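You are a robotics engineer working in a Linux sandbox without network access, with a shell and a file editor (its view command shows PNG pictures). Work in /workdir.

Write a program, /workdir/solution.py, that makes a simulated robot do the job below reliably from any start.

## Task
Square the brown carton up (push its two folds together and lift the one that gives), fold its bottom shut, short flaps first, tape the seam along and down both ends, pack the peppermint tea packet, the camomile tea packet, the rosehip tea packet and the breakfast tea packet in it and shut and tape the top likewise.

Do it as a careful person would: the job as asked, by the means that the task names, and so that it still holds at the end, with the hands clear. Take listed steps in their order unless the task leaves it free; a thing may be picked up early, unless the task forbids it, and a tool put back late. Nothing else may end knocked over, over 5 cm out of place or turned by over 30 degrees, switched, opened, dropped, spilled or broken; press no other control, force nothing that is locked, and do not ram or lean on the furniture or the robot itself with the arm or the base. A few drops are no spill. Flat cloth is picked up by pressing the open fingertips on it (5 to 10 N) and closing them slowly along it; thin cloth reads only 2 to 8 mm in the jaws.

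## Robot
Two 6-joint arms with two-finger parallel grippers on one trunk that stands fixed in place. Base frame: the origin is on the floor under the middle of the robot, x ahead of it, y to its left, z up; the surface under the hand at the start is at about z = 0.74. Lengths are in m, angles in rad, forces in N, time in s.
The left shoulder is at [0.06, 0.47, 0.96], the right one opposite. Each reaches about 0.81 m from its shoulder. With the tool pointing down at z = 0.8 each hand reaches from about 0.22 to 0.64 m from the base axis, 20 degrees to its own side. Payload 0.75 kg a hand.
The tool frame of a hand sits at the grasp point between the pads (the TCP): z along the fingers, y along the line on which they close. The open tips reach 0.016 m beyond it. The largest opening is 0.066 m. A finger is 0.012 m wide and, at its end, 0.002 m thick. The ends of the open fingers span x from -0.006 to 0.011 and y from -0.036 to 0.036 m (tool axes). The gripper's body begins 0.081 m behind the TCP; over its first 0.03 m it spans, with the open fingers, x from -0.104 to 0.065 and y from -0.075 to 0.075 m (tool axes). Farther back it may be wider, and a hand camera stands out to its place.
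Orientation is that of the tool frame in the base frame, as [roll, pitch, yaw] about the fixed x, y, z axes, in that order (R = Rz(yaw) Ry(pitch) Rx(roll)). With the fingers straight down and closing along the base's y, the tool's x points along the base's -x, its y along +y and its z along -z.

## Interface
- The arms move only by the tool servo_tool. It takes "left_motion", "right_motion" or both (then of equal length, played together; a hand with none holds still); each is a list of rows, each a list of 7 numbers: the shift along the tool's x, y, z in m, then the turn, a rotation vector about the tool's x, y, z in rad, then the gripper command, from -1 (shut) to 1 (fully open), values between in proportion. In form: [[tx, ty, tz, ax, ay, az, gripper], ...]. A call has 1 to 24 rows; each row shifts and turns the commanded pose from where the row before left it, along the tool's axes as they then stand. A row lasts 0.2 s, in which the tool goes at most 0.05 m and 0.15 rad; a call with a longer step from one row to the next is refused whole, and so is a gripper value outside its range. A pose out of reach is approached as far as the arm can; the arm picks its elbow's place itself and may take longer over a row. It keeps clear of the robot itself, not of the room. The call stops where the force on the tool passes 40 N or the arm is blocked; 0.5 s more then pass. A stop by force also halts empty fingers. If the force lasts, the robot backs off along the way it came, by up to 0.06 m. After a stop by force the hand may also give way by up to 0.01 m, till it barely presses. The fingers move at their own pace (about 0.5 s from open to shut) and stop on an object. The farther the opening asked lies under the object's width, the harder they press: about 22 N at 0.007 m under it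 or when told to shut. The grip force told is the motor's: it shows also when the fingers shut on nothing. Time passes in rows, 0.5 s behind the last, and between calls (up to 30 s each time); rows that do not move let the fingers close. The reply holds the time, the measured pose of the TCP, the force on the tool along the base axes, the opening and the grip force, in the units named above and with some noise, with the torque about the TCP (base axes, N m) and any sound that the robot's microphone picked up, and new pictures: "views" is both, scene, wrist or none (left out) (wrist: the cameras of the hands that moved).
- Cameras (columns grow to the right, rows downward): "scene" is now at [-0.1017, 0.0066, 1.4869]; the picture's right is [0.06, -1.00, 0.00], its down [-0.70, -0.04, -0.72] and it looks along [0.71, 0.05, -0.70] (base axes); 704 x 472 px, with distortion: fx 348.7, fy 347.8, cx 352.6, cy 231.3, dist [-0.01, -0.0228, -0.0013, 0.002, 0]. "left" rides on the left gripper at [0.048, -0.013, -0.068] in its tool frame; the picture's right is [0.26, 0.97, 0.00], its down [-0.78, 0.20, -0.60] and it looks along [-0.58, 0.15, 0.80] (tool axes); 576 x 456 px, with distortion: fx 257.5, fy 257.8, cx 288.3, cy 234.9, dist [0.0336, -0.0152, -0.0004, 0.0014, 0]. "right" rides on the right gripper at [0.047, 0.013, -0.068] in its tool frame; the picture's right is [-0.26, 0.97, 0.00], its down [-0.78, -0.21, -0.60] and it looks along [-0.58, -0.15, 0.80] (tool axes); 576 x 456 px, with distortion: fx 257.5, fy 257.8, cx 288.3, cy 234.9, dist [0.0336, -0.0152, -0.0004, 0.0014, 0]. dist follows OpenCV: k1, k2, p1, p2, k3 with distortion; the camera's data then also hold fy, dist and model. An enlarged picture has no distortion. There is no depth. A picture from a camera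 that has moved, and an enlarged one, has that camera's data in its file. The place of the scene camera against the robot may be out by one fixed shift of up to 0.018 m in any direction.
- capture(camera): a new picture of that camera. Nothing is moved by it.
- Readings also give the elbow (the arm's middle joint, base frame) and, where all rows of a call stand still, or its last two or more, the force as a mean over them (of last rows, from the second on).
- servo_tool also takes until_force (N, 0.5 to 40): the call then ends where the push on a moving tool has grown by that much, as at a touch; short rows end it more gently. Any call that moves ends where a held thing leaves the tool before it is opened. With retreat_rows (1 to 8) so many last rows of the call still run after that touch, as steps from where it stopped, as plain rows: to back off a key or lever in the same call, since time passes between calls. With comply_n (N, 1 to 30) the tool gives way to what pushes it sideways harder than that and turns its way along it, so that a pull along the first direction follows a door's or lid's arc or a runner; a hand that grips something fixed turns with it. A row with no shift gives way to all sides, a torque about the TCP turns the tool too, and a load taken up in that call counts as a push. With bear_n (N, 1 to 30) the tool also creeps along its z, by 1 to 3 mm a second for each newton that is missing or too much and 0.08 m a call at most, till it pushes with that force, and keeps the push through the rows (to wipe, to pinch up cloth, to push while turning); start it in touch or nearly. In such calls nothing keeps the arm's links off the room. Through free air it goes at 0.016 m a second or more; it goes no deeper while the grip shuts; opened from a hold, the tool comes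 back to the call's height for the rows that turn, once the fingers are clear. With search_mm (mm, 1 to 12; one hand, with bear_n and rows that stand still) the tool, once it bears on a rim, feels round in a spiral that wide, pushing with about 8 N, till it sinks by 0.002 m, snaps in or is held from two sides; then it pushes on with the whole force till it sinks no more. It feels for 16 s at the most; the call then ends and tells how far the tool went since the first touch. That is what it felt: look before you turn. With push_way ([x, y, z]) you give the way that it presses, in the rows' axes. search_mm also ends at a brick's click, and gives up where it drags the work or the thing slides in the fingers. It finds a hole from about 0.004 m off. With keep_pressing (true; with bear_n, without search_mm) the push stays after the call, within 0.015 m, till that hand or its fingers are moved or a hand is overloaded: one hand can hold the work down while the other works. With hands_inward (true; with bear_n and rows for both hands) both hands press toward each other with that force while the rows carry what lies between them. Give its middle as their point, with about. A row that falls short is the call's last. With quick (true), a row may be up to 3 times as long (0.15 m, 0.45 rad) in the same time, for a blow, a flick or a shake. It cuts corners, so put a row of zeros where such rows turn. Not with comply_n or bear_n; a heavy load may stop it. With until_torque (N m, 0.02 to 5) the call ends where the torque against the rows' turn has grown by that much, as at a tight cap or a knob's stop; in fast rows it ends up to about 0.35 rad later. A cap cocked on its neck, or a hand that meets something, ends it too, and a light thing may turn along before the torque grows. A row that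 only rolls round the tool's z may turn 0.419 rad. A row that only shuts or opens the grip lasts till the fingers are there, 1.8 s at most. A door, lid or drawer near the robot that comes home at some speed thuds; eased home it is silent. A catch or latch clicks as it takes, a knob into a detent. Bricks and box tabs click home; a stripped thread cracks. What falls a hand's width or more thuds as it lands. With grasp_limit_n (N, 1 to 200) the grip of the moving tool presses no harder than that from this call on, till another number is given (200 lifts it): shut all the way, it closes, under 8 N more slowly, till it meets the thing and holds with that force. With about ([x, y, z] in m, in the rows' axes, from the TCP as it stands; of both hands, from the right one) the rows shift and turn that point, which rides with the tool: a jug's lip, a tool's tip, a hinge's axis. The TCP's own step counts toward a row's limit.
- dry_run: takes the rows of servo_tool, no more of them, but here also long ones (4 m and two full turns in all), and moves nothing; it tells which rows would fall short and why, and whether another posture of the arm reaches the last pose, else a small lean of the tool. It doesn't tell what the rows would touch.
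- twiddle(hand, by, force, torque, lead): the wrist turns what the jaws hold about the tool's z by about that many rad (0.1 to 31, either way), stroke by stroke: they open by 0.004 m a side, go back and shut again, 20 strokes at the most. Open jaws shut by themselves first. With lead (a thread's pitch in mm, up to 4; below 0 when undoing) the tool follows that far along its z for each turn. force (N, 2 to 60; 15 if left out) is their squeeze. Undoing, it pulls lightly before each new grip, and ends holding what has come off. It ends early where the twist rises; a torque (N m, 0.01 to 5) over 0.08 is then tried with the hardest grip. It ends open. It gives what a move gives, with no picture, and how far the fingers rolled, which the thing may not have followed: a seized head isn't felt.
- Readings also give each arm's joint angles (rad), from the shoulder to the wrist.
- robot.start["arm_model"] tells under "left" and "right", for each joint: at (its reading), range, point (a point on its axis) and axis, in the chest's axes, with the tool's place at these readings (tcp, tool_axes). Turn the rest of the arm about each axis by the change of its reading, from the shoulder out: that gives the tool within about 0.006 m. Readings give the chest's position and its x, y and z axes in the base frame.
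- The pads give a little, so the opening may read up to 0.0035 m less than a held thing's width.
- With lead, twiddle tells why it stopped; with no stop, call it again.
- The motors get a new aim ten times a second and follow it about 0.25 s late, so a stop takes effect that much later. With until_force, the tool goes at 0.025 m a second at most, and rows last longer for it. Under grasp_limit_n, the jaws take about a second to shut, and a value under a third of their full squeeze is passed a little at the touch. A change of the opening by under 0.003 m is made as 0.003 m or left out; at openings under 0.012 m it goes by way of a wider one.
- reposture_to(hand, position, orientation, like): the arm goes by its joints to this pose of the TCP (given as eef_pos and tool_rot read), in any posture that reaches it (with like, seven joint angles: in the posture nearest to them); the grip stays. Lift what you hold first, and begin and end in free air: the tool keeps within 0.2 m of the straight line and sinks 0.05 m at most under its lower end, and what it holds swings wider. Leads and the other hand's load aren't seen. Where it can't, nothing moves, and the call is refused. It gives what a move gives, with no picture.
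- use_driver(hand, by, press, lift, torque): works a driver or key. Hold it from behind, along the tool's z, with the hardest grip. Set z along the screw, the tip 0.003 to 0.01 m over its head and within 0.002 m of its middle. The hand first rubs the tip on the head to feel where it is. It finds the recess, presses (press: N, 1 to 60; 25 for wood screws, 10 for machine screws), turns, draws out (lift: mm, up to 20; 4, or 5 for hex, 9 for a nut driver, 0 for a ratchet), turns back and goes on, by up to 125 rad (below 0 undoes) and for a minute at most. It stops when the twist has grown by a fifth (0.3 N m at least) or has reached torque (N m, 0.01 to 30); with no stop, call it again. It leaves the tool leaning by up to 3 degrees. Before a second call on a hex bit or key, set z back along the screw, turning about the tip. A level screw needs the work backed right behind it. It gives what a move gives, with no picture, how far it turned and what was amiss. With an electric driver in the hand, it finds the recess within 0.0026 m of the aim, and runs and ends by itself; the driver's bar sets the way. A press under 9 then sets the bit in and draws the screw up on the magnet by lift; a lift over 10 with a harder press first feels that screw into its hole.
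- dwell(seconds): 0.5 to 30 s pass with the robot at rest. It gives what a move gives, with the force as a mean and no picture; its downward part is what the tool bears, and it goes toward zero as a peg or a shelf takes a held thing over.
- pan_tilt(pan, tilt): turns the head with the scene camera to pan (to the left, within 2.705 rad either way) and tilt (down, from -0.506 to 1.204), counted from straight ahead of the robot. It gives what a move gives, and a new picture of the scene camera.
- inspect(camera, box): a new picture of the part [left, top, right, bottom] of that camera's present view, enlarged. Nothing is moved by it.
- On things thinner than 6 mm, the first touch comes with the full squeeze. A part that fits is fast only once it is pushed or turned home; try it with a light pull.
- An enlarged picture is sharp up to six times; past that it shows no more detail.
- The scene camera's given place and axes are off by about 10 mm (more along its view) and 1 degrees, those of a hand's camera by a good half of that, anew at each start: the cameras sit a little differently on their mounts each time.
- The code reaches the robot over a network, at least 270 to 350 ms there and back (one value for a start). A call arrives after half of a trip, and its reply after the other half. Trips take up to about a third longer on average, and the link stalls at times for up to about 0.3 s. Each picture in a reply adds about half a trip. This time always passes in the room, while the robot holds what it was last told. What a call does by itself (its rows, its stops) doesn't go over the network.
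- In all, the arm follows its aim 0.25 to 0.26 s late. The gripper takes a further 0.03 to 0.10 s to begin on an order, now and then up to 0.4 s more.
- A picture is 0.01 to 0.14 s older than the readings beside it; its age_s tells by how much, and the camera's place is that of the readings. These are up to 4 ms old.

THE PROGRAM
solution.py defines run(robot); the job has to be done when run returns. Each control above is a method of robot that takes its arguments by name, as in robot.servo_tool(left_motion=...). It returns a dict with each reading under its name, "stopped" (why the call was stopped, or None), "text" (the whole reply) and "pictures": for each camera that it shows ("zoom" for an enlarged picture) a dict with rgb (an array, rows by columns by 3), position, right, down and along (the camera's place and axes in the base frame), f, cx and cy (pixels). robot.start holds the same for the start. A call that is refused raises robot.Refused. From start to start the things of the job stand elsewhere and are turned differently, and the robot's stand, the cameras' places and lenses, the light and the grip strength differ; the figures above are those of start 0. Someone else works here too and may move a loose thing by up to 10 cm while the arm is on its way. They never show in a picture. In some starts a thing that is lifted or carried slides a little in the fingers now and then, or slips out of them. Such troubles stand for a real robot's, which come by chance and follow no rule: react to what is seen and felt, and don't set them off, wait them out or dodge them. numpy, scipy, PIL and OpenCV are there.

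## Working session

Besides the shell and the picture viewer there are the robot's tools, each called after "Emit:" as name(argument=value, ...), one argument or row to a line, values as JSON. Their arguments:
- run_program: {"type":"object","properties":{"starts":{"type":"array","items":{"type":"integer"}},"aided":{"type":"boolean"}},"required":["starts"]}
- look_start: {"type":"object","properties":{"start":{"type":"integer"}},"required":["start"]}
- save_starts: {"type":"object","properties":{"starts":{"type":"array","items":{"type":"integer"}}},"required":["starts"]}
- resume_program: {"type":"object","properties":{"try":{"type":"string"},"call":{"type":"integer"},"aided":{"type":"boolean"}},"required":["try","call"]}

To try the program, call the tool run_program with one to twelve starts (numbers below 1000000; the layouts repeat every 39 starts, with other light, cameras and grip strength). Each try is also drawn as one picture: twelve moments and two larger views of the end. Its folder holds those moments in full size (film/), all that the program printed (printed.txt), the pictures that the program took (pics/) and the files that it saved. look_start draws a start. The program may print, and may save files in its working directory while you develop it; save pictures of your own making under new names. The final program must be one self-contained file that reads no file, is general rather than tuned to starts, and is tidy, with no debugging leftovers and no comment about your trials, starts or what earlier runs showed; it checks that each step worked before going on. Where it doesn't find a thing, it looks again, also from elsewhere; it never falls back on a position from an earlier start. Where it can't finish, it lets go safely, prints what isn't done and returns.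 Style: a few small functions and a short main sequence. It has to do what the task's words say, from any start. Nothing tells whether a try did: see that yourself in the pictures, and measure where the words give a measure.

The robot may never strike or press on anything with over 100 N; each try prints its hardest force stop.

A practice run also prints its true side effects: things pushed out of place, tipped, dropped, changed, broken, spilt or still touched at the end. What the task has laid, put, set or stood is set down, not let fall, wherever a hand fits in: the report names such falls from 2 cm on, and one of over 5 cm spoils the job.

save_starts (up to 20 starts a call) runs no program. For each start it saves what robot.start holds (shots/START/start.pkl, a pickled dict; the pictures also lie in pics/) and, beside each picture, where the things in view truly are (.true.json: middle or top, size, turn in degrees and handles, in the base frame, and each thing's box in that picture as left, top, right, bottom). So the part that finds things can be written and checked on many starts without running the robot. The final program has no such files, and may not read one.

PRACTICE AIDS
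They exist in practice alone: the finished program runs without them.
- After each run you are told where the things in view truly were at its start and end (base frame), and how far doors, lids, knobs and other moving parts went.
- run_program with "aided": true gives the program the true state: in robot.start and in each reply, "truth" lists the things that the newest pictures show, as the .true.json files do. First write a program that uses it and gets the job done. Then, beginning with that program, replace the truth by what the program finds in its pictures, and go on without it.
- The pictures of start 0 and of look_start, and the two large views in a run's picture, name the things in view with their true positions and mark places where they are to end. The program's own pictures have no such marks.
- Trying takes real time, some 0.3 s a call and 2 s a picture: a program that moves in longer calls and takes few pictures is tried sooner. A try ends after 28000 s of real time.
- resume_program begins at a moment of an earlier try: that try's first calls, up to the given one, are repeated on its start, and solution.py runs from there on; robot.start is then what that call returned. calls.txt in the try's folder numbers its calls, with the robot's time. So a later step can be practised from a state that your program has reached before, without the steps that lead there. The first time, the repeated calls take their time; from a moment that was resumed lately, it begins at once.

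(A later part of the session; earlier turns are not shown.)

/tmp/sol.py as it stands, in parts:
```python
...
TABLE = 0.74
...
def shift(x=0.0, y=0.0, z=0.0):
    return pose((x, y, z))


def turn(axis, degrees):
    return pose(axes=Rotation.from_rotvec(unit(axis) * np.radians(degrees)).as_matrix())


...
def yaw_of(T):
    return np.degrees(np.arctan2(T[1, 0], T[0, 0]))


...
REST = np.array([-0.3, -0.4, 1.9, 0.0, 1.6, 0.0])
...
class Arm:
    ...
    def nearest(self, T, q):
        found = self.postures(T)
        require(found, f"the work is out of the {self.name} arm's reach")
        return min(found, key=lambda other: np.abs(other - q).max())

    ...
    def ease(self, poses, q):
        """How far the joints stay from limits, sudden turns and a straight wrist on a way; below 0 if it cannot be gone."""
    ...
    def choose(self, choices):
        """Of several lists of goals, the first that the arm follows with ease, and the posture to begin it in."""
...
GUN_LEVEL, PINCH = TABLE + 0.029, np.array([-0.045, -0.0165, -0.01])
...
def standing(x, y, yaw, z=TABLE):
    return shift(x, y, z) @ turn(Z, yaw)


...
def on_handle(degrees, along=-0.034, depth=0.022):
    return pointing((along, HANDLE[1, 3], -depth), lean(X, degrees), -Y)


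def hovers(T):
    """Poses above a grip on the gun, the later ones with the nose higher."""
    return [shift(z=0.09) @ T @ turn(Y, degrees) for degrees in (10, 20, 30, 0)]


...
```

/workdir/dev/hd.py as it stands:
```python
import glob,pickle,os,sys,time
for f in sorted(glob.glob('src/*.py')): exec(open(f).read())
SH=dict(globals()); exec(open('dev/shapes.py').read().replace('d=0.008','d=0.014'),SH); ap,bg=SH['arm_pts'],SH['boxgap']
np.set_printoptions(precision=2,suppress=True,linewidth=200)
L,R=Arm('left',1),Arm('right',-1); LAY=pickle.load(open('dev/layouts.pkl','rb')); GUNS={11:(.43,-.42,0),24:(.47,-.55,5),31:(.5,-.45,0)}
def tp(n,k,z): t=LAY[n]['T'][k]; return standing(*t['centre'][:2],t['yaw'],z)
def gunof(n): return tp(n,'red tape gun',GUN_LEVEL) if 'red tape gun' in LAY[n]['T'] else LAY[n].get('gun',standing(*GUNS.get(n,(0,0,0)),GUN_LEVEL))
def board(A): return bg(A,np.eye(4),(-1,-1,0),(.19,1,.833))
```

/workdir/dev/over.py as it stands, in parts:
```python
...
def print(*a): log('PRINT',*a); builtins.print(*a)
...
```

View /tmp/m.png

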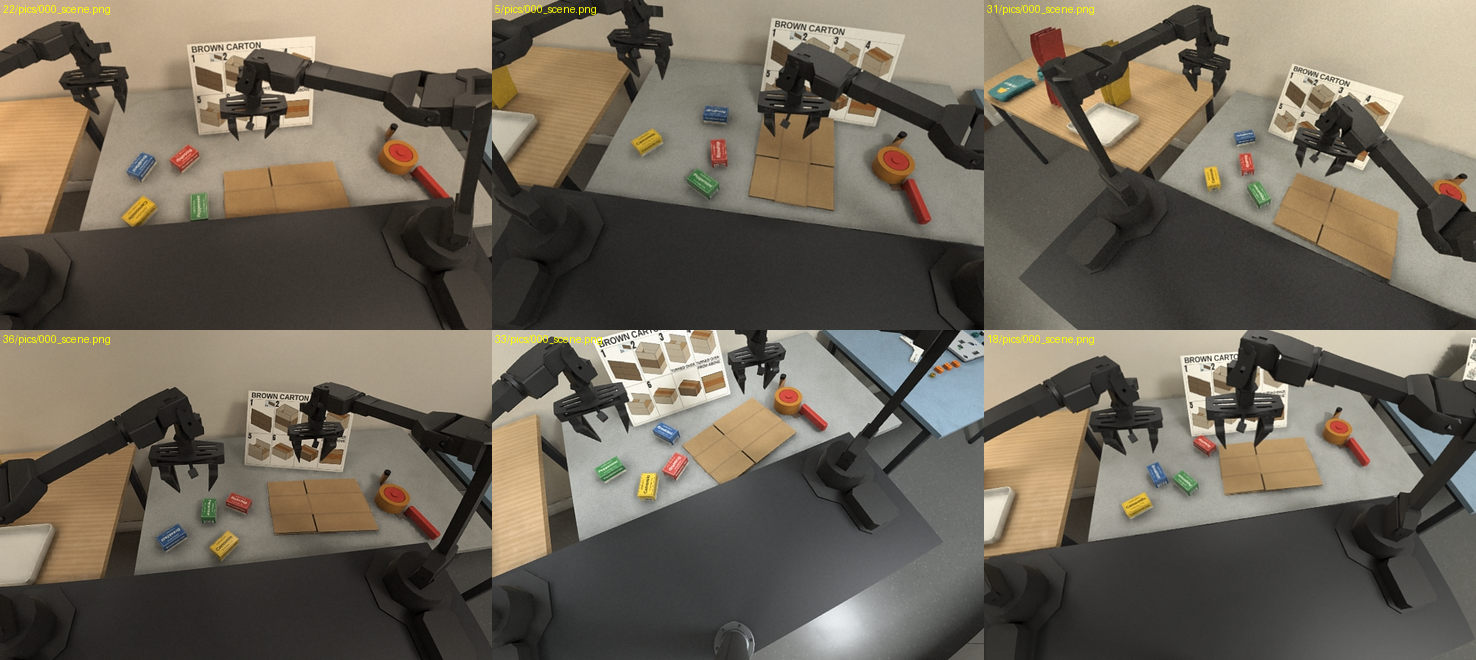

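```bash
cd /workdir && sed -n '924p;849p;888p;1147p;1159p' /tmp/sol.py; cat > /tmp/s1.py <<'E'
exec(open('dev/hd.py').read())
for x in (.41,.44,.48,.53,.6):
  for y in (-.38,-.47,-.6):
    row=''
    for yaw in range(-30,46,3):
        T=standing(x,y,yaw,GUN_LEVEL)@on_handle(38); c=R.choose([[a,T,a] for a in hovers(T)])
        if not c: row+=' . '; continue
        e=R.ease([g.pose for g in c[0]],c[1]); b=min(board(ap(R,q,.3)) for q in [*np.linspace(REST,c[1],12),R.nearest(T,c[1])])
        row+=f"{min(9,int(e*50))}{'B' if b<.008 else ' '} "
    print(x,y,row)
for n in range(39):
    if 'leaflet' in LAY[n]['T']: F=tp(n,'leaflet',TABLE)@turn(Z,90)@shift(-.0965); print(n,'(%.2f,%.2f,%.0f)'%(F[0,3],F[1,3],yaw_of(F)),end=' ')
E
python3 /tmp/s1.py
```

```text
            rig.go(rig.left, *pick_packet(rig, bench, name, [way]))
        rig.move(paths, tolerance=0.03)
    rig.move({left: [at(left, 0, 0.018, 0.01), at(left, 0, 0.018, 0.001), bracing(angle, 5)],
    rig.approach({right: [[aside @ parts[0][0].pose, *chain(*parts)]]})
        rig.go(right, *part, speed=0.03, tolerance=0.025)
0.41 -0.38 9  9  9  9  9  9  9  9  9  9  9  9  6   .  .  . 7  9  9  9  9  9  9  9  9  9  
0.41 -0.47 9  9  9  9  9  9  9  6   .  .  . 5  9  9  9  9  9  9  9  9  9  9  9  9  9  9  
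0.41 -0.6 9  3   .  . 4  9  9  9  9  9  9  9  9  9  9  9  9  9  9  9  9  9  9  9  9  9  
0.44 -0.38 9  9  9  9  9  9  9  9  9  9  9  9  5   .  . 3  9  9  9  9  9  9  9  9  9  9  
0.44 -0.47 9  9  9  9  9  9  9  8  2   .  . 6  9  9  9  9  9  9  9  9  9  9  9  9  9  9  
0.44 -0.6 9  7   .  . 2  8  9  9  9  9  9  9  9  9  9  9  9  9  9  9  9  9  9  9  9  9  
0.48 -0.38 9  9  9  9  9  9  9  9  9  9  9  9  4   .  . 7  9  9  9  9  9  9  9  9  9  9  
0.48 -0.47 9  9  9  9  9  9  9  9  3   .  . 7  9  9  9  9  9  9  9  9  9  9  9  9  9  9  
0.48 -0.6 9  9  6   .  . 6  9  9  9  9  9  9  9  9  9  9  9  9  9  9  9  9  9  9  9  9  
0.53 -0.38 9  9  9  9  9  9  9  9  9  9  8  8  4   . 5  7  8  8  9  9  9  9  9  9  9  9  
0.53 -0.47 9  9  9  9  9  9  9  9  7   .  . 8  8  9  9  9  9  9  9  9  9  9  9  9  9  9  
0.53 -0.6 8  7  7  6   . 3  6  7  7  8  9  9  9  9  9  9  9  9  9  9  9  9  9  9  9  9  
0.6 -0.38 9  9  9  9  9  9  8  6  4  3  1  0   .  .  . 1  2  4  6  8  9  9  9  9  9  9  
0.6 -0.47 9  9  9  8  6  5  3  2  0  0  0  0  1  3  4  6  8  9  9  9  9  9  9  9  9  9  
0.6 -0.6 5  3  1   .  .  .  .  . 1  3  5  7  9  9  9  9  9  9  9  9  9  9  9  9  9  9  
1 (0.60,-0.17,1) 2 (0.61,-0.20,-3) 8 (0.63,-0.23,7) 9 (0.60,-0.13,3) 13 (0.62,-0.24,4) 15 (0.55,-0.16,8) 16 (0.61,-0.03,2) 17 (0.59,-0.15,15) 20 (0.59,-0.06,-7) 22 (0.56,-0.12,2) 24 (0.59,-0.15,11) 30 (0.60,-0.10,6) 31 (0.65,0.04,-6) 33 (0.61,-0.15,1) 35 (0.63,-0.14,-9) 36 (0.62,-0.32,-12) 38 (0.64,-0.12,-6) 
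```

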